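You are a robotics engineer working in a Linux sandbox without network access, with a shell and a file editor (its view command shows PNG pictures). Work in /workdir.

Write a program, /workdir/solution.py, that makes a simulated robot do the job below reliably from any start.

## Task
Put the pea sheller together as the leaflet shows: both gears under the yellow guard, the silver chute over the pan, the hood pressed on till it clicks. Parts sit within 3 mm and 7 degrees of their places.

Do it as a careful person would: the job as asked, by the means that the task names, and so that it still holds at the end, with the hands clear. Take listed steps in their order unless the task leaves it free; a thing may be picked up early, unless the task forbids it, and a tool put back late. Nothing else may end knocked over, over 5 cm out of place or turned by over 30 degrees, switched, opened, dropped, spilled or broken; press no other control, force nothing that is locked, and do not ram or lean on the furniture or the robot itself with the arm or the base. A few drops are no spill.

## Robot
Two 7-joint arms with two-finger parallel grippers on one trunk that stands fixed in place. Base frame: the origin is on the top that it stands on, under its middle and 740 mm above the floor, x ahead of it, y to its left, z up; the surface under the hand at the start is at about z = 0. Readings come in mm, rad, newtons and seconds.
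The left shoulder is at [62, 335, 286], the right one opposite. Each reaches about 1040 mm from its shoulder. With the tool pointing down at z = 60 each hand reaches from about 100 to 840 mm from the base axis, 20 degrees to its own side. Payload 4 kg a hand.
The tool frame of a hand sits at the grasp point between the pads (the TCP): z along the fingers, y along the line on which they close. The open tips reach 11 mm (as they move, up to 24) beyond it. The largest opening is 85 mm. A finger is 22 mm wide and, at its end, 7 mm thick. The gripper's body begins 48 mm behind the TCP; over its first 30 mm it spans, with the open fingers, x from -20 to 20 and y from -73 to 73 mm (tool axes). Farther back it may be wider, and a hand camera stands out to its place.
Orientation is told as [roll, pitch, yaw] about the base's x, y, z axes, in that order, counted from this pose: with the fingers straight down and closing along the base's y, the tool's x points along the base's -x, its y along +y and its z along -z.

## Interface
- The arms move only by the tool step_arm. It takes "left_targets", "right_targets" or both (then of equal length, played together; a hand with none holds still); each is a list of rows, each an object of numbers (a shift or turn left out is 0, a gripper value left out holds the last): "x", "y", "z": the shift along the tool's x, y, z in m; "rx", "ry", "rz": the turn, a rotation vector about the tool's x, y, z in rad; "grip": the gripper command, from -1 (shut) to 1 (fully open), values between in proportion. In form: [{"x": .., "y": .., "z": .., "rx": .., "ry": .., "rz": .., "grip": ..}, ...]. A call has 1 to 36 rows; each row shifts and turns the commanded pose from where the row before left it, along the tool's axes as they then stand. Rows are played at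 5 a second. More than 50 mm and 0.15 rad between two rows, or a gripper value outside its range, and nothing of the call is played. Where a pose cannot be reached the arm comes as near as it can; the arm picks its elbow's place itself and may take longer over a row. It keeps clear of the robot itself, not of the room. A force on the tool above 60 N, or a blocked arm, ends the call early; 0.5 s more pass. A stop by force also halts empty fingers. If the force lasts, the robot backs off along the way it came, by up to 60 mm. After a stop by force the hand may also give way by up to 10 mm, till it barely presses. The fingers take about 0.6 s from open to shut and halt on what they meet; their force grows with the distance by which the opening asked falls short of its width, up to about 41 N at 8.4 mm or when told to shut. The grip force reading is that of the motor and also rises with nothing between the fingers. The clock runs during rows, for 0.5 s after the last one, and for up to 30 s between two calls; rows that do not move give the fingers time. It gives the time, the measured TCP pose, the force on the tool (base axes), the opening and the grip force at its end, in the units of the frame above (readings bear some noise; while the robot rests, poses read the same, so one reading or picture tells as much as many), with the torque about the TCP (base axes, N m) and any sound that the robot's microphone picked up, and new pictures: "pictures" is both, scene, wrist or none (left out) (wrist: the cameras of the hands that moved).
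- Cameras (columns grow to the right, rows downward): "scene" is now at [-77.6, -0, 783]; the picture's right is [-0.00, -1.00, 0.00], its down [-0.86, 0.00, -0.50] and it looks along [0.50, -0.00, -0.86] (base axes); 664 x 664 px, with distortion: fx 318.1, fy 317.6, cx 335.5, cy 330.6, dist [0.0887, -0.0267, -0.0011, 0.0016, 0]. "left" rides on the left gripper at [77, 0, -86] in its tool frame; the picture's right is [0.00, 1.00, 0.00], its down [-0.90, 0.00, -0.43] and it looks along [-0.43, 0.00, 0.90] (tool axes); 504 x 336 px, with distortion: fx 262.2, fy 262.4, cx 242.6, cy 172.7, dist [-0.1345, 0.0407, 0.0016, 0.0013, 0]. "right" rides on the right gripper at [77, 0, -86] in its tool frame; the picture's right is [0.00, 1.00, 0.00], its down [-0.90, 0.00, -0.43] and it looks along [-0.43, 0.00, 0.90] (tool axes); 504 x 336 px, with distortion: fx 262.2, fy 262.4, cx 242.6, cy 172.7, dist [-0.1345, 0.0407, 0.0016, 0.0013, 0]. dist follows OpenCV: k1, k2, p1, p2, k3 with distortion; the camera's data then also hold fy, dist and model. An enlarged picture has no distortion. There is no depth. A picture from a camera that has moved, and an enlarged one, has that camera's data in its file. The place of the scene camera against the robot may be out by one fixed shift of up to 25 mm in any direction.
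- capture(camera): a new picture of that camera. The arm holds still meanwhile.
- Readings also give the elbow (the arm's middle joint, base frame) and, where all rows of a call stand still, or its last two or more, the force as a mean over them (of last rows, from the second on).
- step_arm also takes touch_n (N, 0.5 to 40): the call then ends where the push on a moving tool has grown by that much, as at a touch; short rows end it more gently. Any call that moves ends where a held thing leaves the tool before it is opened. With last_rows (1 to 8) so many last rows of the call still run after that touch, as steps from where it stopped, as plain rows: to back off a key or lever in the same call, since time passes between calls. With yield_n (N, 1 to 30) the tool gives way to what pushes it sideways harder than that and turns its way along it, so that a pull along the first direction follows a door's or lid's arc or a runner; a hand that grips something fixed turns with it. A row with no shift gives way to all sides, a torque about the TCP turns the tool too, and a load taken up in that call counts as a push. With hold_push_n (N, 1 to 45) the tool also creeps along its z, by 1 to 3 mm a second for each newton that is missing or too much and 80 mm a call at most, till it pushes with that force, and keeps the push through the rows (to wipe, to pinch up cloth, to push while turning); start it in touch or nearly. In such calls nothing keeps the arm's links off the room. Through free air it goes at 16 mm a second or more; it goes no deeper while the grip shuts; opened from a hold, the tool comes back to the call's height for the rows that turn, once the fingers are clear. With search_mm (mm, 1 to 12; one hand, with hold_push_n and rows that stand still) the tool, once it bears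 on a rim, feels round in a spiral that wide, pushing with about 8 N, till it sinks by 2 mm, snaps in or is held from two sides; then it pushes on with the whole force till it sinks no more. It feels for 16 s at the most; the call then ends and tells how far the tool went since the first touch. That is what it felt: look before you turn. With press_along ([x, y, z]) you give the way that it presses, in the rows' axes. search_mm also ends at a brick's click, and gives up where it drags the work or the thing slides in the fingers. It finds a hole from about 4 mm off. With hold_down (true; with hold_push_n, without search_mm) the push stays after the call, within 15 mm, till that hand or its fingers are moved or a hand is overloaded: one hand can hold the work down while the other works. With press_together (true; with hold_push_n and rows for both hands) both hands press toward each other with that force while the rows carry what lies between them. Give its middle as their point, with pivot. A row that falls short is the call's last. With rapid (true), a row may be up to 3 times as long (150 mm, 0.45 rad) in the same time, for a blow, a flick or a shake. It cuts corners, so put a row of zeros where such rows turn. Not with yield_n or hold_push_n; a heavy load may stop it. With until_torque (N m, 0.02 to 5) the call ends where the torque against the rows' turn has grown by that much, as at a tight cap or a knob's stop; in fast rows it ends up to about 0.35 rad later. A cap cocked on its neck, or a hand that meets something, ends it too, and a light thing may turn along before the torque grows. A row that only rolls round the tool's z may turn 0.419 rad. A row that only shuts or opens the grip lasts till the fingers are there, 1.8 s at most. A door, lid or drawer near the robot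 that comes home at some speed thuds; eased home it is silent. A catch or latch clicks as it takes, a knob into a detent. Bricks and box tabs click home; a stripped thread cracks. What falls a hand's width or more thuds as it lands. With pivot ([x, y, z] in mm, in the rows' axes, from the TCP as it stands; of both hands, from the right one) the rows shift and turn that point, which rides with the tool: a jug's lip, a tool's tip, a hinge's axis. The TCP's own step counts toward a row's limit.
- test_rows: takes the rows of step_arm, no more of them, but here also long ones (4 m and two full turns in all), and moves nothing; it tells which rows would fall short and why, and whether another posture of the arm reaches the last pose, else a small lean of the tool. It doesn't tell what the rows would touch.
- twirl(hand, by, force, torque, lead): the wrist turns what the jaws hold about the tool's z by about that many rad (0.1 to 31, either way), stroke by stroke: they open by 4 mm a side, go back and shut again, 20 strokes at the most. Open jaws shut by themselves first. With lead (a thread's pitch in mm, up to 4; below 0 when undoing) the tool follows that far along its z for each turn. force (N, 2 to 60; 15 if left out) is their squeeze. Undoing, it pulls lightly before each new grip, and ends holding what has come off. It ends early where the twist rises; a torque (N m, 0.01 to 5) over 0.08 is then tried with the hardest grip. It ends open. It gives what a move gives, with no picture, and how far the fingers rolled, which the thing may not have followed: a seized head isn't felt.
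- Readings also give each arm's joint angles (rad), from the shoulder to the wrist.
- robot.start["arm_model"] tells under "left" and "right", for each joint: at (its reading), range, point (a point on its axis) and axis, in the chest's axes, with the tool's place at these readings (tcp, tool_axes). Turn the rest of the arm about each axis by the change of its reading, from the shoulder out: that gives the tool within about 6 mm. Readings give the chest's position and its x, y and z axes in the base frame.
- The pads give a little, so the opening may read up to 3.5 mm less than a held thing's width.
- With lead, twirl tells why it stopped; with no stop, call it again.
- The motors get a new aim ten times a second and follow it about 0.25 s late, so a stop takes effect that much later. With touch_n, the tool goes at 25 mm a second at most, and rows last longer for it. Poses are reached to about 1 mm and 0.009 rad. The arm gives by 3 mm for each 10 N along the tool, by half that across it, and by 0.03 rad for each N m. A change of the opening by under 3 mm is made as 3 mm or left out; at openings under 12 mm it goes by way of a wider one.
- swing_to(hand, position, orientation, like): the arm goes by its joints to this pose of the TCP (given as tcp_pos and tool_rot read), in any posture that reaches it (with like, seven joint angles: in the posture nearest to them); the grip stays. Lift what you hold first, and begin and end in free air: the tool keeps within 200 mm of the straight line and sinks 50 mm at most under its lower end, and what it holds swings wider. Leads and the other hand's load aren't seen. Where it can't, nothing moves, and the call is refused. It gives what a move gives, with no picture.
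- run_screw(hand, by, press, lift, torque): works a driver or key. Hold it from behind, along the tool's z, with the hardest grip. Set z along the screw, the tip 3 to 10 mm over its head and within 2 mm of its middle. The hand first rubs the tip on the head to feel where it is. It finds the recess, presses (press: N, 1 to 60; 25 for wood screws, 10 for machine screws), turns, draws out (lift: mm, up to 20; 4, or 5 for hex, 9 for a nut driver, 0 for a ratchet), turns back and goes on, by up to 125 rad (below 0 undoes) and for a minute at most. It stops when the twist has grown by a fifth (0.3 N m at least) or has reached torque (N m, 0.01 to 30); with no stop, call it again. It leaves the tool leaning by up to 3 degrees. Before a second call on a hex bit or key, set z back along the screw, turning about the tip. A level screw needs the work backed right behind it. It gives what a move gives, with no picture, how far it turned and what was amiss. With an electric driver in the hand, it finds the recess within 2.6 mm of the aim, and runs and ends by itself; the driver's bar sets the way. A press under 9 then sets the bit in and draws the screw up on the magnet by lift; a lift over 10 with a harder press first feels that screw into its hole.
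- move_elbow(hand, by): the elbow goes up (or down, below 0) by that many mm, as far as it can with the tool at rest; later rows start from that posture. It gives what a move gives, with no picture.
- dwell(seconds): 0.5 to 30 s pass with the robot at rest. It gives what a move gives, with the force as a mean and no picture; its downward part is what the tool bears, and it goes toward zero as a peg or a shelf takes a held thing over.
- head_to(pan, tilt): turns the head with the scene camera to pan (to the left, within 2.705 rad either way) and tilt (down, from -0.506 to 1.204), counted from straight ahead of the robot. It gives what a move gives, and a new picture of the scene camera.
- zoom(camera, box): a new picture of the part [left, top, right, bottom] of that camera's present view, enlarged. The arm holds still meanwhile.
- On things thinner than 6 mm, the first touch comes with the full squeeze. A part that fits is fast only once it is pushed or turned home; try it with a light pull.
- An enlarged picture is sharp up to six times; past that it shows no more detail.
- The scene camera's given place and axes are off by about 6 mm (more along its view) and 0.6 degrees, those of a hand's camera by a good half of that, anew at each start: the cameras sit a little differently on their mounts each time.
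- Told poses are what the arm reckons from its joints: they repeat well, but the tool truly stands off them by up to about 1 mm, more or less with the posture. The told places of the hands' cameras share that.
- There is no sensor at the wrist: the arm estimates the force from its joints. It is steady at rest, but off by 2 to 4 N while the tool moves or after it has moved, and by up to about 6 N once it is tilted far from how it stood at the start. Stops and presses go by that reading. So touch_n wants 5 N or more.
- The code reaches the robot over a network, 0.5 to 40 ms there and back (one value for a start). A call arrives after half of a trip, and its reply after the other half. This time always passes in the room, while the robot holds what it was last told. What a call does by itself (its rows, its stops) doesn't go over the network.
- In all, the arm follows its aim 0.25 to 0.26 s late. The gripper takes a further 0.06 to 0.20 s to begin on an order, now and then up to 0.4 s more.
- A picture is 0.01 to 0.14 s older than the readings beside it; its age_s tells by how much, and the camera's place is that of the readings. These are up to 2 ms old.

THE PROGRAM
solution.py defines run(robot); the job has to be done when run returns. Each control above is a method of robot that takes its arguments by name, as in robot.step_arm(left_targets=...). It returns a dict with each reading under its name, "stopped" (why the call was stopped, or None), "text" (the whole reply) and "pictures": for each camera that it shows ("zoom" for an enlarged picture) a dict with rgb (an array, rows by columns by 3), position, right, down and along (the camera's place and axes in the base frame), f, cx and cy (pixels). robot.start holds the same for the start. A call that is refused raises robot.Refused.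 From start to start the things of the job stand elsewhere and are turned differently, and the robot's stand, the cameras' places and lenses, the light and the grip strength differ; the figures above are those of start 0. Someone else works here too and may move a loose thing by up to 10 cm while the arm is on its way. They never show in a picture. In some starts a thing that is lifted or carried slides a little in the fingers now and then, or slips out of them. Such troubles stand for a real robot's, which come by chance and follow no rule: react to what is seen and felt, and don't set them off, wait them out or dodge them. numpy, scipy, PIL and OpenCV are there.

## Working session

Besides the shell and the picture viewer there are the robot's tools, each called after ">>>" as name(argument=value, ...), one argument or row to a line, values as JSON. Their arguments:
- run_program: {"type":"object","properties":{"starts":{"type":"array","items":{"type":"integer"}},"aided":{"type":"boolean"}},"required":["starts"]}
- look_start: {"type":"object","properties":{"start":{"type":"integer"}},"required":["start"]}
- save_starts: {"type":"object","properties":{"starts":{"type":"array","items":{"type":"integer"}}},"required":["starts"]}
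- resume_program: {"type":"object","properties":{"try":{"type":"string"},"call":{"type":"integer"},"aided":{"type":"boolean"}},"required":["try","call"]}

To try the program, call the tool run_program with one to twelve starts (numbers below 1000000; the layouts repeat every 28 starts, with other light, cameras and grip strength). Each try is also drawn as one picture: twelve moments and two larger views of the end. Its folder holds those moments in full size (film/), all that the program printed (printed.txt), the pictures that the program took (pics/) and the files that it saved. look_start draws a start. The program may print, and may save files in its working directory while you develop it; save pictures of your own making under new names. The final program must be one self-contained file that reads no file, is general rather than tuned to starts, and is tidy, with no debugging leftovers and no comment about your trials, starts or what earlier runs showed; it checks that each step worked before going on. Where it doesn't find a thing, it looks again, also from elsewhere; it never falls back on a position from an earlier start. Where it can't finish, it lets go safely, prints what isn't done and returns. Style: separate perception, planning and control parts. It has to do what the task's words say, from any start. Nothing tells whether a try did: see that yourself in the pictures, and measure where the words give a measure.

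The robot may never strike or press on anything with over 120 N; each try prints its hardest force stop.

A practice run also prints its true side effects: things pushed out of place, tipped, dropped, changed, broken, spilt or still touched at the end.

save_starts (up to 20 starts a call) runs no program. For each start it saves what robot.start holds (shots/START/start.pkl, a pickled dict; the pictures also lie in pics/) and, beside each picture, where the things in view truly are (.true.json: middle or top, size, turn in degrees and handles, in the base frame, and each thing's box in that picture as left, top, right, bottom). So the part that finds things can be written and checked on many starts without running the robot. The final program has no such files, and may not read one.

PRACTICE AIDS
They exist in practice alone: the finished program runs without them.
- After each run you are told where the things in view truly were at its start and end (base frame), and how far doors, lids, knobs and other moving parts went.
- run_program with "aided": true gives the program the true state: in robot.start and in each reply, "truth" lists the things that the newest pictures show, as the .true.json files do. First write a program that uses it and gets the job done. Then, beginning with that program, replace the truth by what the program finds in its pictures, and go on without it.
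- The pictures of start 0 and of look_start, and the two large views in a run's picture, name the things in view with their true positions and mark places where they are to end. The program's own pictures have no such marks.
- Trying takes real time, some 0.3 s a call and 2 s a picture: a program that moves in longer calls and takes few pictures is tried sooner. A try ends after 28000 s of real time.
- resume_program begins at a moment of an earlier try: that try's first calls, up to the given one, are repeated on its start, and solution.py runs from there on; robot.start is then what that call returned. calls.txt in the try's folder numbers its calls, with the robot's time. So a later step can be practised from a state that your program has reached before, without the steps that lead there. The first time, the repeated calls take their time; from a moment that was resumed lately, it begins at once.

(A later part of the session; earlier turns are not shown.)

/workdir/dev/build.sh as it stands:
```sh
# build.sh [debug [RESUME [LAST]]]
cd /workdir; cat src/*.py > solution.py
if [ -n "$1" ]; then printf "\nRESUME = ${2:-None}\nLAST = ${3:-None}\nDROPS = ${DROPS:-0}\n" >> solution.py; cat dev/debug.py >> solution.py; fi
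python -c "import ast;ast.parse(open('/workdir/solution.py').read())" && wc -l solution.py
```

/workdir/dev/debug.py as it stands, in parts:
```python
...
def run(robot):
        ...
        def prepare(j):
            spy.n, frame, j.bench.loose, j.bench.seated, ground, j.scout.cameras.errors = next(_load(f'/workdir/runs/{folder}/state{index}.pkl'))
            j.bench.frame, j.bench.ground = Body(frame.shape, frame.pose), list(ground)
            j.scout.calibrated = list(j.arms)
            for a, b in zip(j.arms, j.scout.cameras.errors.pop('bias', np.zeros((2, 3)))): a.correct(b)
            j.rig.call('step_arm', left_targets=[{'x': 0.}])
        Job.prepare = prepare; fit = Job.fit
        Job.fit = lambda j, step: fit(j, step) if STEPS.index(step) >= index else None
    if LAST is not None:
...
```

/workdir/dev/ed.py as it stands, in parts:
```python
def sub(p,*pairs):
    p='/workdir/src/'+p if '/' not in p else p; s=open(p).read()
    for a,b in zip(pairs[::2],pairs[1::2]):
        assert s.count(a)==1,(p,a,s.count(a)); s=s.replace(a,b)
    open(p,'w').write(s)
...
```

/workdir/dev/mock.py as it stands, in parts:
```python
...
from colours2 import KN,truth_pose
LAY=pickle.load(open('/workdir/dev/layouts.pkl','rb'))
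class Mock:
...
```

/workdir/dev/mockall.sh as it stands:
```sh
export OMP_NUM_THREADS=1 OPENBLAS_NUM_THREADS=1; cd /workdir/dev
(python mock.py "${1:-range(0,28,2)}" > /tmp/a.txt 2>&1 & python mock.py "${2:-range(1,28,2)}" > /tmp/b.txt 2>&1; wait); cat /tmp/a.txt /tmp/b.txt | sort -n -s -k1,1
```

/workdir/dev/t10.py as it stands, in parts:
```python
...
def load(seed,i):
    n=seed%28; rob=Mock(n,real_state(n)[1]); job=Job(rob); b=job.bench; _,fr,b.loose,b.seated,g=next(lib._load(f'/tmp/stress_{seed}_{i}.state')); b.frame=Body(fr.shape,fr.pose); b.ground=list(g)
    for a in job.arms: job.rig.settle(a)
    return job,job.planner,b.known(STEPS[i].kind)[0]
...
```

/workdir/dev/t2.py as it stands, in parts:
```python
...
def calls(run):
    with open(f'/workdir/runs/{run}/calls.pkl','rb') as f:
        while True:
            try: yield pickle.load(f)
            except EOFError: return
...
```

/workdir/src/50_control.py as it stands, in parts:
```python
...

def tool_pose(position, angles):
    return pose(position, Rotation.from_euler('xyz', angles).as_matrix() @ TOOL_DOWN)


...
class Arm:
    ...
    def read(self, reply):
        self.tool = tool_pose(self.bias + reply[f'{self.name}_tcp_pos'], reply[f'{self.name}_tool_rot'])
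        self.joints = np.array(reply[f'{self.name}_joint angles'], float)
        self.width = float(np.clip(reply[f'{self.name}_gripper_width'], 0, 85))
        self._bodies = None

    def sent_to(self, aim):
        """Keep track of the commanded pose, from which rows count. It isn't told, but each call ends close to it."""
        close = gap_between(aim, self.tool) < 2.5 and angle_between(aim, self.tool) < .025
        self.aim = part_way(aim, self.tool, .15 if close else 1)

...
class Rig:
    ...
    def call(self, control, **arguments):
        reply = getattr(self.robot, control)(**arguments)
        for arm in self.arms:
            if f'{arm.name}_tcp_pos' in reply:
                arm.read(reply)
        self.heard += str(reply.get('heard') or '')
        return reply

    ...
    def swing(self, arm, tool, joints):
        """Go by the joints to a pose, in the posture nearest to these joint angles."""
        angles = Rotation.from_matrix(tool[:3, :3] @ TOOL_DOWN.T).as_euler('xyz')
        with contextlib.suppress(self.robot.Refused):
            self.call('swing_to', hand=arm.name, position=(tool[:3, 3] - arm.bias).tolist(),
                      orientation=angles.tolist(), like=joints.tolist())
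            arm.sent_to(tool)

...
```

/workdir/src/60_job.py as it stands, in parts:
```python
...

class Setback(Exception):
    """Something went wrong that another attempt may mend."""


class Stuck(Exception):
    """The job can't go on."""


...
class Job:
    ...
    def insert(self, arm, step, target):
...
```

```bash
cd /workdir && grep -n "^def paced" -A26 src/*.py; grep -n "^class Chain" -A95 src/*.py | cut -d- -f3- | head -120; sed -n 395,490p src/40_planning.py;  python - <<'E'
import pickle,numpy as np
f=open('runs/027_start222/calls.pkl','rb')
while True:
    try: n,name,kw,r=pickle.load(f)
    except EOFError: break
    if n in (257,300,330,355,356,357,358):
        print(n,np.round([[row.get(k,0)*(1000 if len(k)==1 else 1) for k in ('x','y','z','rx','ry','rz')] for row in list(kw.values())[0]],2).tolist(), r['text'][:140])
E
```

```text
src/40_planning.py:348:def paced(chain, joints, start, goal, longest):
src/40_planning.py-349-    """Poses along the straight way to the goal, and the joints at its end. They are close enough together for the
src/40_planning.py-350-    wrist to do its own rolling; where it has to hurry, the robot helps by swinging the elbow."""
src/40_planning.py-351-    poses, fastest = between(start, goal, longest), 0
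src/40_planning.py-352-    for tool in poses:
src/40_planning.py-353-        after = chain.follow(joints, tool)
src/40_planning.py-354-        if after is not None:
src/40_planning.py-355-            joints, fastest = after, max(fastest, abs(after[6] - joints[6]))
src/40_planning.py-356-    return between(start, goal, longest, fewest=len(poses) * max(1, fastest / .17)), joints
src/40_planning.py-357-
src/40_planning.py-358-
src/40_planning.py-359-def crossing(corners, start, goal, spin):
src/40_planning.py-360-    """Waypoints along a line through the corners, on which the tool spins about the upright as it tilts."""
src/40_planning.py-361-    tilt = rotvec_of(start[:3, :3].T @ turn(-Z * spin) @ goal[:3, :3])
src/40_planning.py-362-    lengths = np.cumsum(np.r_[0, np.linalg.norm(np.diff(corners, axis=0), axis=1) + 1])
src/40_planning.py-363-    knots = lengths / lengths[-1]
src/40_planning.py-364-    count = max(1, int(np.ceil((abs(spin) + np.linalg.norm(tilt)) / .8)))
src/40_planning.py-365-    return [pose([np.interp(share, knots, column) for column in np.transpose(corners)],
src/40_planning.py-366-                 turn(Z * spin * share) @ start[:3, :3] @ turn(tilt * share))
src/40_planning.py-367-            for share in np.unique(np.round(np.r_[knots, np.arange(count) / count], 3))]
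src/40_planning.py-368-
src/40_planning.py-369-
src/40_planning.py-370-@functools.cache
src/40_planning.py-371-def feelers(shape, most):
src/40_planning.py-372-    """Points that stand for a shape in tests for collisions."""
src/40_planning.py-373-    return np.vstack([shape.verts, thinned(shape.points, most), thinned(shape.skin, most)])
src/40_planning.py-374-
src/40_planning.py:18:class Chain:
    """The joints of one arm, from the robot's own model of it."""

    def __init__(self, model, chest):
        self.zero, self.limits = np.array(model['at']), np.array(model['range'])
        self.points, self.axes = apply(chest, model['point']), unit(np.array(model['axis']) @ chest[:3, :3].T)
        self.tool = chest @ pose(model['tcp'], Rotation.from_matrix(np.transpose(model['tool_axes'])).as_matrix())
        self.cross = np.array([np.cross(np.eye(3), axis) for axis in self.axes])
        self.shoulder = np.r_[self.points[0, :2], self.points[1, 2]]
        self.side = np.sign(self.shoulder[1])
        self.wrist = apply(inverse(self.tool), self.points[5])
        self.span = np.linalg.norm(np.diff(self.points[[1, 3, 5]], axis=0), axis=1).sum()
        self._postures = {}

    def forward(self, joints):
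        """The tool's pose, and a point and the direction of each joint's axis."""
        angles = (joints - self.zero)[:, None, None]
        links = np.tile(np.eye(4), (7, 1, 1))
        links[:, :3, :3] += np.sin(angles) * self.cross + (1 - np.cos(angles)) * self.cross @ self.cross
        links[:, :3, 3] = self.points - np.einsum('nij,nj->ni', links[:, :3, :3], self.points)
        for k in range(1, 7):
            links[k] = links[k - 1] @ links[k]
        points = np.einsum('nij,nj->ni', links[:, :3, :3], self.points) + links[:, :3, 3]
        return links[6] @ self.tool, points, np.einsum('nij,nj->ni', links[:, :3, :3], self.axes)

    def follow(self, joints, goal):
        """The joints after a short move to a pose, made with the least motion as the robot makes it;
        None if the pose is out of reach that way."""
        for _ in range(25):
            tool, points, axes = self.forward(joints)
            error = np.r_[(goal[:3, 3] - tool[:3, 3]) / 1000, cv2.Rodrigues(goal[:3, :3] @ tool[:3, :3].T)[0][:, 0]]
            if np.abs(error).max() < 5e-4:
                return joints
            jacobian = np.vstack([np.cross(axes, tool[:3, 3] - points).T / 1000, axes.T])
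            for _ in range(2):
                step = jacobian.T @ np.linalg.solve(jacobian @ jacobian.T + 2e-5 * np.eye(6), error)
                stopped = np.where(step > 0, joints >= self.limits[:, 1], joints <= self.limits[:, 0])
                if not stopped.any():
                    break
                jacobian[:, stopped] = 0
            joints = np.clip(joints + step * min(1, .12 / np.abs(step).max()), *self.limits.T)
        return None

    def bearing(self, point):
        """The angle from straight ahead at which a point lies from the shoulder, toward the other arm."""
        return -self.side * np.arctan2(*(point - self.shoulder)[1::-1])

    def posture(self, tool):
        """Joints, elbow up, that hold the hand at about a pose, however it is rolled; None if there are none."""
        key = (*np.round(tool[:3, 3] / 15), *np.round(tool[:3, 2] * 12))
        if key not in self._postures:
            plain = np.array([self.bearing(apply(tool, self.wrist)), .6, 0, 1.5, 0, 1, 0])
            axes = self.forward(plain)[0][:3, :3]
            goal = pose(tool[:3, 3], rotation_between(axes[:, 2], tool[:3, 2]) @ axes)
            self._postures[key] = self.follow(plain, goal)
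        return self._postures[key]

    def roll_after(self, joints, spin, goal):
        """About where the last joint stands once the hand has gone to a goal, spinning so far about the upright."""
        swing = self.bearing(apply(goal, self.wrist)) - self.bearing(self.skeleton(joints)[3])
        return joints[6] - swing - self.side * spin

    def slack(self, joints):
        """How far the joint that is nearest to its end still is from it."""
        return np.min(np.abs(joints[:, None] - self.limits))

    def skeleton(self, joints):
        """Foot, shoulder, elbow, wrist and the back of the hand."""
        tool, points, _ = self.forward(joints)
        return np.array([self.shoulder * (1, 1, 0), self.shoulder, points[3], points[5], apply(tool, -180 * Z)])

    def bodies(self, joints, width, blur):
        """The whole arm with its hand."""
        bones = self.skeleton(joints)
        limbs = [Body(draw_limb(round(np.linalg.norm(b - a), -1)), pose(a, rotation_between(Z, unit(b - a))), blur)
                 for a, b in zip(bones, bones[1:])]
        return limbs + [Body(draw_hand(round(width)), self.forward(joints)[0], blur)]


def footprint(body):
    """The corners of the patch of table that a body covers."""
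    corners = apply(body.pose, body.shape.verts)[:, :2]
    return list(corners[ConvexHull(corners).vertices])


def ringed(points, radius):
    return [point[:2] + radius * way[:2] for point in points for way in (X, -X, Y, -Y)]


def depth_within(sides, points):
    """How far the points lie inside a convex outline on the table."""
    return -np.max(points[:, :2] @ sides[:, :2].T + sides[:, 2], axis=1)


class Bench:
    """What is known of the table and of the things on it."""
        other, = (other for other in self.arms if other is not arm)
        return self.bench.bodies(but) + (other.parked if parked else other.bodies()) + [Body(HEAD_POST, np.eye(4))]

    @staticmethod
    def hand_clearance(tool, width, obstacles, load=None, most=1500):
        points = apply(tool, hand_points(width, load, most))
        lo, hi = points.min(0), points.max(0)
        return min([lo[2], 20.0] + [body.clearance(points) for body in obstacles if body.near(lo - 20, hi + 20)])

    def limbs_clear(self, arm, joints, obstacles):
        bones = arm.chain.skeleton(joints)[1:]
        balls = np.vstack([np.linspace(a, b, 8) for a, b in zip(bones, bones[1:])])[2:]
        lo, hi = balls.min(0) - 80, balls.max(0) + 80
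        overhang = self.bench.overhang(bones)
        inside = overhang < self.leeway or overhang < self.bench.overhang(arm.chain.skeleton(arm.joints)[1:]) + 2
        return inside and lo[2] > -15 and all(body.clearance(balls, LIMB_RADIUS) > 8
                                              for body in obstacles if body.near(lo, hi))

    def can_hold(self, arm, tool, obstacles):
        """Whether the arm, elbow up, has room to hold its hand at a pose."""
        joints = arm.chain.posture(tool)
        return joints is not None and self.limbs_clear(arm, joints, obstacles)

    def trace(self, arm, joints, waypoints, obstacles, width=None, load=None, margin=0.0):
        """The joints after a path, or None if it is out of reach or blocked. Without a width the hand isn't tested."""
        for start, goal in zip(waypoints, waypoints[1:]):
            for tool in between(start, goal, 30, .15):
                slack, joints = arm.chain.slack(joints), arm.chain.follow(joints, tool)
                if joints is None or arm.chain.slack(joints) < .03 < slack:
                    return None
                if not self.limbs_clear(arm, joints, obstacles):
                    return None
                if width is not None and self.hand_clearance(tool, width, obstacles + [arm.foot], load, 150) < margin:
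                    return None
        return joints

    def routes(self, arm, joints, start, goal, obstacles, width, load=None):
        """Ways through free air, each with the joints at its end: up, across and down, the lowest first."""
        if gap_between(start, goal) < 45 and angle_between(start, goal) < .5:
            end = self.trace(arm, joints, [start, goal], obstacles, width, None, 1)
            if end is not None:
                yield [goal], end
        hang = max(-np.min(hand_points(width, load, 150) @ tool[2, :3]) for tool in (start, goal))
        spin = spin_between(start, goal)
        spins = sorted((spin, spin - np.copysign(2 * np.pi, spin)),
                       key=lambda turning: abs(arm.chain.roll_after(joints, turning, goal)) // 2.8 + abs(turning) / 7)
        for turning, detour, height in itertools.product(spins, (False, True), (105, 172, 290, 45)):
            if abs(arm.chain.roll_after(joints, turning, goal)) > 3.9:
                continue
            up, over = (shifted(tool, Z * max(0, height + hang - tool[2, 3])) for tool in (start, goal))
            hub = np.r_[350, .3 * arm.chain.shoulder[1], max(up[2, 3], over[2, 3])]
            across = crossing([up[:3, 3]] + [hub] * detour + [over[:3, 3]], start, goal, turning)
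            end = self.trace(arm, joints, [start, up], obstacles)
            if end is not None:
                end = self.trace(arm, end, across, obstacles, width, load, 15)
            if end is not None:
                end = self.trace(arm, end, [over, goal], obstacles, width, load, 2)
            if end is not None and np.all(np.abs(end[::2]) < arm.chain.limits[::2, 1] - .15):
                yield across + [goal], end

    def route(self, arm, goal):
        """A way from where the hand is to a pose, or None."""
        obstacles = self.obstacles(arm, parked=False)
        for path, _ in self.routes(arm, arm.joints, arm.tool, goal, obstacles, arm.width, arm.load):
            if self.confirm(arm, path):
                return path
        return None

    def way_back(self, arm):
        """A way to the porch that begins by going back along the hand's trail, raised clear of things; or None."""
        obstacles, path, joints = self.obstacles(arm, parked=False), [arm.tool], arm.joints
        for past in arm.trail[::-1][:20]:
            for raised in (shifted(past, Z * rise) for rise in (0, 30, 70, 130)):
                end = self.trace(arm, joints, [path[-1], raised], obstacles, arm.width, arm.load, 8)
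                if end is not None:
                    path, joints = path + [raised], end
                    for onward, _ in self.routes(arm, joints, raised, arm.porch, obstacles, arm.width, arm.load):
                        if self.confirm(arm, path[1:] + onward):
                            return path[1:] + onward
                    break
        return None

    def way_out(self, arm):
        """A straight way to where the joints can swing freely back to their usual posture, or None."""
        obstacles = self.obstacles(arm, parked=False)
        for rise, share in itertools.product((220, 140, 70, 0), (0, .3)):
            up = shifted(arm.tool, Z * rise)
            path = [up, shifted(up, (arm.home - up)[:3, 3] * share)]
            joints = self.trace(arm, arm.joints, [arm.tool] + path, obstacles)
            if joints is not None and self.confirm(arm, path) and all(
                    self.limbs_clear(arm, posture, obstacles)
                    and self.hand_clearance(arm.chain.forward(posture)[0], arm.width, obstacles, arm.load, 150) > 15
                    for posture in np.linspace(joints, arm.ready, 25)):
                return path
        return None

257 [[-80.8, -206.6, 117.7, -0.01, 0.01, -1.57], [106.72, 90.27, 4.62, 0.0, 0.01, -0.73], [19.38, 138.85, 4.84, 0.0, 0.0, -0.73], [-78.17, 115.89, 4.37, 0.0, 0.0, -0.73], [-0.0, 0.0, 69.06, 0.0, -0.0, 0.0], [0.0, 0.0, 90.0, 0.0, 0.0, 0.0], [0.0, -0.0, -172.1, 0.0, 0.0, 0.0], [138.68, -32.84, 0.0, 0.0, -0.0, 0.73], [81.94, -117.13, 0.01, 0.0, 0.0, 0.73], [-17.0, -141.5, 0.12, 0.0, 0.0, 0.73], [0.01, 0.01, 10.93, 0.0, -0.0, 0.0], [0.09, 0.09, 75.0, 0.0, 0.0, 0.0]] left hand would fall short: row 2, 3, 4, 5, 6, 7, 8, 9, 10 (row 2: joint 4 at its end (1 is at the shoulder); short by 72.0 mm and 0.384 rad
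300 [[-80.8, -206.6, 10.13, -0.01, 0.01, -1.57], [154.5, 127.59, 0.97, -0.02, 0.09, 0.48], [194.86, 42.77, 18.78, -0.06, 0.09, 0.47], [-35.94, -0.0, 184.9, 0.0, -0.0, -0.0], [0.0, 0.0, 90.0, 0.0, 0.0, 0.0], [32.82, 0.0, -168.84, 0.0, 0.0, 0.0], [-32.03, 1.48, -6.23, 0.12, 0.0, -0.62], [-26.72, -18.06, -5.19, 0.12, 0.0, -0.62], [-11.11, -30.64, -2.16, 0.12, 0.0, -0.62], [8.77, -31.42, 1.71, 0.12, 0.0, -0.62], [-28.05, 0.0, 144.3, 0.0, 0.0, 0.0], [-4.77, 0.0, 24.54, 0.0, 0.0, 0.0]] left hand would fall short: row 2, 3, 4, 5, 6, 7, 8, 9, 10, 11, 12 (row 2: joint 4 at its end (1 is at the shoulder); short by 152.0 mm and 
330 [[-80.8, -206.6, 117.7, -0.01, 0.01, -1.57], [148.99, 119.83, 5.48, -0.04, 0.19, 0.47], [183.02, 38.36, 40.25, -0.13, 0.19, 0.46], [-28.32, -0.0, 70.1, -0.0, -0.0, -0.0], [0.0, 0.0, 90.0, 0.0, 0.0, 0.0], [64.43, 0.0, -159.48, 0.0, 0.0, 0.0], [-132.98, -44.81, -53.73, -0.04, -0.0, 0.09], [-55.07, 0.0, 136.3, -0.0, -0.0, -0.0], [-9.37, 0.0, 23.18, 0.0, 0.0, 0.0]] left hand would fall short: row 2, 3, 4, 5, 6, 7, 8, 9 (row 2: joint 4 at its end (1 is at the shoulder); short by 93.0 mm and 0.244 rad; no
355 [[-80.8, -206.6, 117.7, -0.01, 0.01, -1.57], [-44.8, 78.0, -188.53, 0.15, 0.02, 0.3], [-14.43, 41.22, -141.46, 0.11, 0.04, 0.21], [-20.8, -54.3, 13.74, 0.04, 0.02, 0.08], [0.0, 0.0, 0.0, 0.0, 0.0, -0.0]] left hand would fall short: row 3, 4, 5 (row 3: joint 4, 6 at its end (1 is at the shoulder); short by 123.0 mm and 0.192 rad; no clear post
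356 [[-80.8, -206.6, -102.3, -0.01, 0.01, -1.57], [0.0, 0.0, 0.0, 0.0, 0.0, 0.0]] left hand would fall short: row 1, 2 (row 1: joint 4 at its end (1 is at the shoulder); short by 9.0 mm and 0.052 rad; no clear posture reac
357 [[-80.8, -206.6, -102.3, -0.01, 0.01, -1.57], [-79.23, 0.03, -30.95, 0.0, 0.0, 0.0]] left hand would fall short: row 1 (row 1: joint 4 at its end (1 is at the shoulder); short by 9.0 mm and 0.052 rad; another posture of the a
358 [[-80.8, -206.6, -22.3, -0.01, 0.01, -1.57], [0.0, 0.0, 0.0, 0.0, 0.0, 0.0]] every row is in reach
```

```bash
cd /workdir && python - <<'E'
import sys; sys.path.insert(0,'/workdir/dev')
from ed import *
sub('60_job.py','''class Setback(Exception):
    """Something went wrong that another attempt may mend."""


class Stuck''','class Stuck')
sub('50_control.py','''def tool_pose(position, angles):''','''class Setback(Exception):
    """Something went wrong that another attempt may mend."""


def tool_pose(position, angles):''',
'''        reply = getattr(self.robot, control)(**arguments)
''','''        try:
            reply = getattr(self.robot, control)(**arguments)
        except self.robot.Refused as refusal:
            raise Setback(f'the robot refused {control}: {refusal}') from None
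''',
'''        with contextlib.suppress(self.robot.Refused):
            self.call('swing_to\'''','''        with contextlib.suppress(Setback):
            self.call('swing_to\'''')
s=open('dev/debug.py').read()
s=s.replace("            j.rig.call('step_arm', left_targets=[{'x': 0.}])\n","            j.rig.call('step_arm', left_targets=[{'x': 0.}])\n            for a in j.arms: a.sent_to(a.tool)\n")
open('dev/debug.py','w').write(s)
E
grep -n "Refused" src/*.py; sh dev/build.sh debug "('024_start222',9)"
```

```text
src/50_control.py:81:        except self.robot.Refused as refusal:
src/50_control.py:99:        except self.robot.Refused:
2957 solution.py
```

>>> resume_program(
  try="024_start222",
  call=272,
)

```text
start 222: the program ran to its end; ended at 692 s after 121 calls; force stops 0; side effects: none; picture: runs/028_start222/film.png
truly, at the start (base frame, mm): pea pan middle [354.0, -206.0, 17.0], turned 0.0 degrees; bronze bearing middle [536.0, -199.0, 7.0], turned -134.0 degrees; bronze bearing middle [319.0, 8.0, 7.0], turned 75.0 degrees; nylon bearing middle [337.0, 206.0, 13.0], turned 43.0 degrees; nylon bearing middle [282.0, 69.0, 13.0], turned 81.0 degrees; pressure block middle [190.0, -43.0, 10.0], turned -17.0 degrees; pressure block middle [540.0, 78.0, 10.0], turned 91.0 degrees; crank roller middle [859.0, -128.0, 11.0], turned -7.0 degrees; plain roller middle [778.0, 113.0, 13.0], turned -103.0 degrees; feed chute middle [168.0, 203.0, 23.0], turned -63.0 degrees; hull chute middle [206.0, -296.0, 18.0], turned 125.0 degrees; gear guard middle [274.0, -110.0, 38.0], turned -159.0 degrees; roller hood middle [660.0, -170.0, 16.0], turned 74.0 degrees
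truly, at the end (base frame, mm): pea pan middle [490.0, -97.0, 35.0], turned 0.0 degrees; bronze bearing middle [444.0, -30.0, 93.0], turned 180.0 degrees; bronze bearing middle [536.0, -30.0, 93.0], turned 0.0 degrees; nylon bearing middle [444.0, -30.0, 113.0], turned 0.0 degrees; nylon bearing middle [536.0, -30.0, 113.0], turned 0.0 degrees; pressure block middle [444.0, -30.0, 137.0], turned 0.0 degrees; pressure block middle [536.0, -30.0, 137.0], turned -179.0 degrees; crank roller middle [506.0, -30.0, 74.0], turned 0.0 degrees; plain roller middle [483.0, -30.0, 126.0], turned 0.0 degrees; feed chute middle [491.0, -85.0, 107.0], turned 0.0 degrees; hull chute middle [490.0, 25.0, 102.0], turned 0.0 degrees; gear guard middle [419.0, -30.0, 110.0], turned 0.0 degrees; roller hood middle [490.0, -30.0, 154.0], turned 0.0 degrees
```

```bash
cd /workdir && grep -v "travel\|swing\|test:\|EXTRA {'stopped" runs/028_start222/log.txt | cut -c1-190 | head -50
```

```text
 485.5 #256 fit ==== 9 hull chute
 491.8 #260    locate_afresh hull chute 0.00 shown 0.00 at [ 207.35 -296.83   17.75]  moved 0.0 turned 17
 491.8 #260 PRINT Setback: the hull chute is not where it was seen.
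 491.8 #260 recover 
 491.8 #260 survey 
 501.8 #267    overview None
 501.8 #267    locate_near frame 0.71 shown 0.78 at [489.51 -54.39  74.43]  moved 1.2
 501.8 #267    discover_leaflet [785.23 322.36  -0.  ] -0.03 
 501.8 #267    discover missing {}
 501.8 #267    discover missing {'hull chute': 1}
 501.8 #267 hunt 
 514.2 #285 PRINT haul hull c 3 0.86 shown 0.88 at [ -1.  55. 111.] 
 514.2 #285 PRINT home pea  0.79/0.41 0.8 0.02
 514.2 #286    way_out False [ 0.72  1.04  0.13  0.29 -0.04  2.01  0.39]
 514.2 #287    way_back True [ 0.72  1.04  0.13  0.29 -0.04  2.01  0.39]
 535.8 #291    locate astray 0.93 shown 0.88 moved 1.1
 535.8 #292 pick left hull chute final=True pinch 0 lean 9 skew 0.0 open 78
 540.4 #294    feel True off [-0.    0.53 -0.21] F [ 1.3 -1.6  2.7]
 542.8 #296    pick width 56.0/56 q [ 0.55  0.58 -0.14  1.65  0.18  0.77  0.78]
 544.0 #299    locate_held hull chute 0.88 shown 0.93 at [490.53  24.75 179.84]  slid [-0.21 -0.18 -0.12] [0.22 0.03 0.07]
 544.0 #299    refine frame 0.55 [0.42 0.03 0.18] [-0.02 -0.01 -0.04]
 550.4 #301    feel True off [0.17 0.07 1.12] F [ 2.  -0.2  4.9]
 550.4 #301 release 
 553.2 #304    locate_seated hull chute 0.90 shown 0.87 at [490.34  25.24 102.29]  off [ 0.38  0.59 -1.63]
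 553.2 #304 fit ==== 10 feed chute
 564.3 #311    locate_afresh feed chute 0.81 shown 1.00 at [167.76 202.94  22.8 ]  moved 0.7 turned 0
 564.3 #312 pick right feed chute final=True pinch 0 lean 0 skew 0.0 open 78
 569.4 #314    feel True off [ 0.65  0.27 -0.03] F [-0.3  1.   2.1]
 571.8 #316    pick width 56.0/56 q [ 1.24  0.83 -0.23  1.47  0.22  0.87 -1.07]
 576.4 #319    locate_held feed chute 0.85 shown 0.85 at [490.18 -81.86 185.16]  slid [ 0.26 -0.38 -1.79] [-0.16 -1.11 -0.03]
 576.4 #319    refine frame 0.43 [-0.13  0.33  0.26] [ 0.02  0.01 -0.02]
 583.0 #321    STOP stopped in row 17 (right hand): the force on the tool changed by as much as was asked; the commanded pose now lies on the row's line, as far along as the tool got [('righ
 583.0 #321    feel False off [ 1.12  0.03 19.53] F [-0.2  0.3  2.6]
 584.2 #322    STOP stopped in row 4 (right hand): the force on the tool changed by as much as was asked; the commanded pose now lies on the row's line, as far along as the tool got [('right
 584.2 #322    feel False off [ 0.12 -0.17 19.03] F [0.3 0.  1. ]
 597.8 #323    STOP stopped in row 5 (right hand): it sank and bears again, or is held from two sides; the commanded pose is now the measured one [('right_force', [-0.4, -0.3, 1.4])]
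 597.8 #323    EXTRA {'the right tool went since the first touch': [-0.2, -1.5, -2.5], 'stopped in row 5 (right hand)': 'it sank and bears again, or is held from two sides; the commanded pos
 597.8 #323    probe at [491.08 -85.92 120.5 ]
 597.8 #323 release 
 600.6 #326    locate_seated feed chute 0.81 shown 0.88 at [491.05 -84.19 108.17]  off [ 0.85 -0.83 -0.67]
 600.6 #326 fit ==== 11 gear guard
 605.2 #329    locate_afresh gear guard 0.96 shown 1.00 at [ 273.74 -109.16   37.35]  moved 0.5 turned 1
 605.2 #330 pick right gear guard final=True pinch 0 lean 0 skew 0.0 open 64
 610.3 #332    feel True off [-0.36  0.25  0.26] F [0.3 0.1 2.4]
 612.8 #334    pick width 41.9/41.7 q [ 0.58  0.38 -0.27  2.24  0.19  0.54 -0.63]
 619.0 #337    locate_held gear guard 0.89 shown 0.85 at [418.37 -28.28 192.34]  slid [ 0.88  1.39 -1.02] [-0.65  0.32  0.01]
 619.0 #337    refine frame 0.68 [0.32 0.11 0.3 ] [-0.    0.02  0.02]
 625.9 #339    feel True off [ 0.62 -0.15  1.95] F [-0.3 -0.6  6.5]
 625.9 #339 release 
 629.6 #342    locate_seated gear guard 0.84 shown 0.84 at [418.56 -29.41 110.86]  off [0.18 0.15 1.49]
```

```bash
cd /workdir && sh dev/build.sh && timeout 560 sh dev/mockall.sh 2>&1 | tail -32 | cut -c1-150; sh dev/build.sh debug
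```

```text
2775 solution.py
0 sim 472 cpu 31 calls 191 tests 66 sw 12 pea p:r0 bronz:r0 bronz:l0 crank:r12 nylon:l0 nylon:l0 plain:r29*33/0 plain:l0 press:l0 press:r11 hull :r0 f
1 sim 422 cpu 15 calls 167 tests 58 sw 10 pea p:l0 bronz:r0 bronz:r0 crank:r5 nylon:r0 nylon:r0 plain:r11 press:l0 press:l0 hull :r0 feed :l0 gear :r0
2 sim 429 cpu 8 calls 167 tests 59 sw 11 pea p:l0 bronz:r0 bronz:r0 crank:r12 nylon:r0 nylon:l0 plain:r0 press:l0 press:l0 hull :l0 feed :r0 gear :r0 
3 sim 468 cpu 17 calls 189 tests 66 sw 12 pea p:r0 bronz:r0 bronz:l0 crank:r22*22/0 crank:r12 nylon:l0 nylon:l0 plain:l33*33/0 plain:l0 press:l0 press
4 sim 428 cpu 14 calls 186 tests 64 sw 10 pea p:r0 bronz:r0 bronz:r0*0/0p1 bronz:r0 crank:r22*22/0 crank:r5 nylon:r0 nylon:l0 plain:r0 press:l0 press:
5 sim 456 cpu 30 calls 189 tests 67 sw 13 pea p:r0 bronz:r0 bronz:l0 crank:r22*22/0 crank:r5 nylon:l0 nylon:l0 plain:l11 press:r0 press:l0 hull :r0 fe
6 sim 441 cpu 17 calls 178 tests 62 sw 11 pea p:r0 bronz:r0 bronz:l11 crank:r12 nylon:l0 nylon:l0 plain:r0*0/0p1 plain:r0 press:r0 press:r0 hull :r0 f
7 sim 395 cpu 9 calls 164 tests 57 sw 9 pea p:r0 bronz:r0 bronz:r0 crank:l12 nylon:r0 nylon:r0 plain:r3 press:l0 press:l0 hull :l0 feed :r0 gear :r0 h
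8 sim 469 cpu 13 calls 181 tests 63 sw 12 pea p:r0 bronz:r0 bronz:l0 crank:r22*22/0 crank:r5 nylon:l0 nylon:l0 plain:l11 press:r0 press:r0 hull :r0 fe
9 sim 455 cpu 14 calls 182 tests 66 sw 15 pea p:r22 bronz:l0 bronz:r0 crank:r12 nylon:l0 nylon:r0 plain:l11 press:r0 press:r0 hull :l0 feed :l0 gear :
10 sim 460 cpu 19 calls 189 tests 65 sw 11 pea p:r0 bronz:l0 bronz:r0 crank:r5 nylon:r0 nylon:l0*0/0p1 nylon:l0 plain:l0 press:l0 press:l0 hull :r0 fe
11 sim 423 cpu 12 calls 169 tests 61 sw 13 pea p:l0 bronz:r0 bronz:l0 crank:r12 nylon:l0 nylon:l0 plain:l0 press:r0 press:l0 hull :r0 feed :r0 gear :l
12 sim 495 cpu 36 calls 194 tests 68 sw 12 pea p:r0 bronz:r0 bronz:l0 crank:r12 nylon:r0 nylon:l0 plain:r44*44/0p1 plain:r0 press:l0 press:l0 hull :r0
13 sim 398 cpu 8 calls 165 tests 58 sw 10 pea p:r0 bronz:l0 bronz:r0 crank:r12 nylon:r0 nylon:l0 plain:l11 press:l0 press:l11 hull :l0 feed :l0 gear :
14 sim 414 cpu 8 calls 166 tests 58 sw 10 pea p:r0 bronz:r0 bronz:l0 crank:r12 nylon:r0 nylon:l0 plain:l11 press:l0 press:l0 hull :l0 feed :r0 gear :l
15 sim 454 cpu 14 calls 187 tests 65 sw 11 pea p:r0 bronz:r0 bronz:r0 crank:r22*22/0 crank:r5 nylon:l0 nylon:r0 plain:l22*22/0 plain:l0 press:r0 press
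16 sim 471 cpu 13 calls 199 tests 67 sw 10 pea p:r0 bronz:r0 bronz:r11 crank:r22*22/0 crank:r5 nylon:r0 nylon:r0*0/0p1 nylon:r0 plain:l44*44/0 plain:r
17 sim 422 cpu 12 calls 175 tests 60 sw 9 pea p:l33p2 bronz:l0 bronz:r0 crank:r33*33/0 crank:r5 nylon:r0 nylon:l0 plain:r0 press:r0 press:r0 hull :r0 
18 sim 445 cpu 7 calls 178 tests 65 sw 14 pea p:r0 bronz:l0 bronz:l0 crank:r12 nylon:l0 nylon:l11 plain:r44*44/0 plain:r0 press:l0 press:r0 hull :r0 f
19 sim 485 cpu 12 calls 201 tests 69 sw 12 pea p:r0 bronz:r0 bronz:l0 crank:r22*22/0 crank:r5 nylon:r0 nylon:l0 plain:r33*33/0 plain:r0 press:r0 press
20 sim 427 cpu 9 calls 176 tests 61 sw 10 pea p:l0 bronz:r0 bronz:r0 crank:r33*33/0p2 crank:r5 nylon:r0 nylon:l0 plain:l0 press:r0 press:r11 hull :r0 
21 sim 437 cpu 12 calls 176 tests 62 sw 11 pea p:l11 bronz:r0 bronz:r0 crank:r12 nylon:r0 nylon:r0 plain:l0 press:l0 press:l11 hull :r0 feed :l0 gear 
22 sim 399 cpu 5 calls 166 tests 58 sw 10 pea p:r0 bronz:l0 bronz:r0 crank:r12 nylon:l0 nylon:r0 plain:r0 press:l0 press:l0 hull :l0 feed :l0 gear :l0
23 sim 445 cpu 11 calls 179 tests 61 sw 10 pea p:r0 bronz:r0 bronz:l0 crank:r22*22/0 crank:r5 nylon:l0 nylon:l0 plain:l0 press:r0 press:l0 hull :l0 fe
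24 sim 457 cpu 8 calls 188 tests 66 sw 12 pea p:r33p2 bronz:r0 bronz:l0 crank:r22*22/0 crank:r5 nylon:l0 nylon:l0 plain:l44*44/0s0.4 plain:r0 press:l0
25 sim 418 cpu 5 calls 167 tests 60 sw 12 pea p:r0 bronz:l0 bronz:l0 crank:r12 nylon:r0 nylon:r0 plain:r0 press:r0 press:l0 hull :r0 feed :l0 gear :r0
26 sim 469 cpu 9 calls 189 tests 65 sw 11 pea p:r0 bronz:r0 bronz:r0 crank:r22*22/0 crank:r5 nylon:l0 nylon:l0 plain:r44*44/0 plain:l0 press:r0 press:
27 sim 430 cpu 7 calls 178 tests 62 sw 11 pea p:l0 bronz:r0 bronz:l0 crank:r22*22/0 crank:r12 nylon:r0 nylon:r0 plain:r0 press:r0 press:l0 hull :r0 fe
2957 solution.py
```

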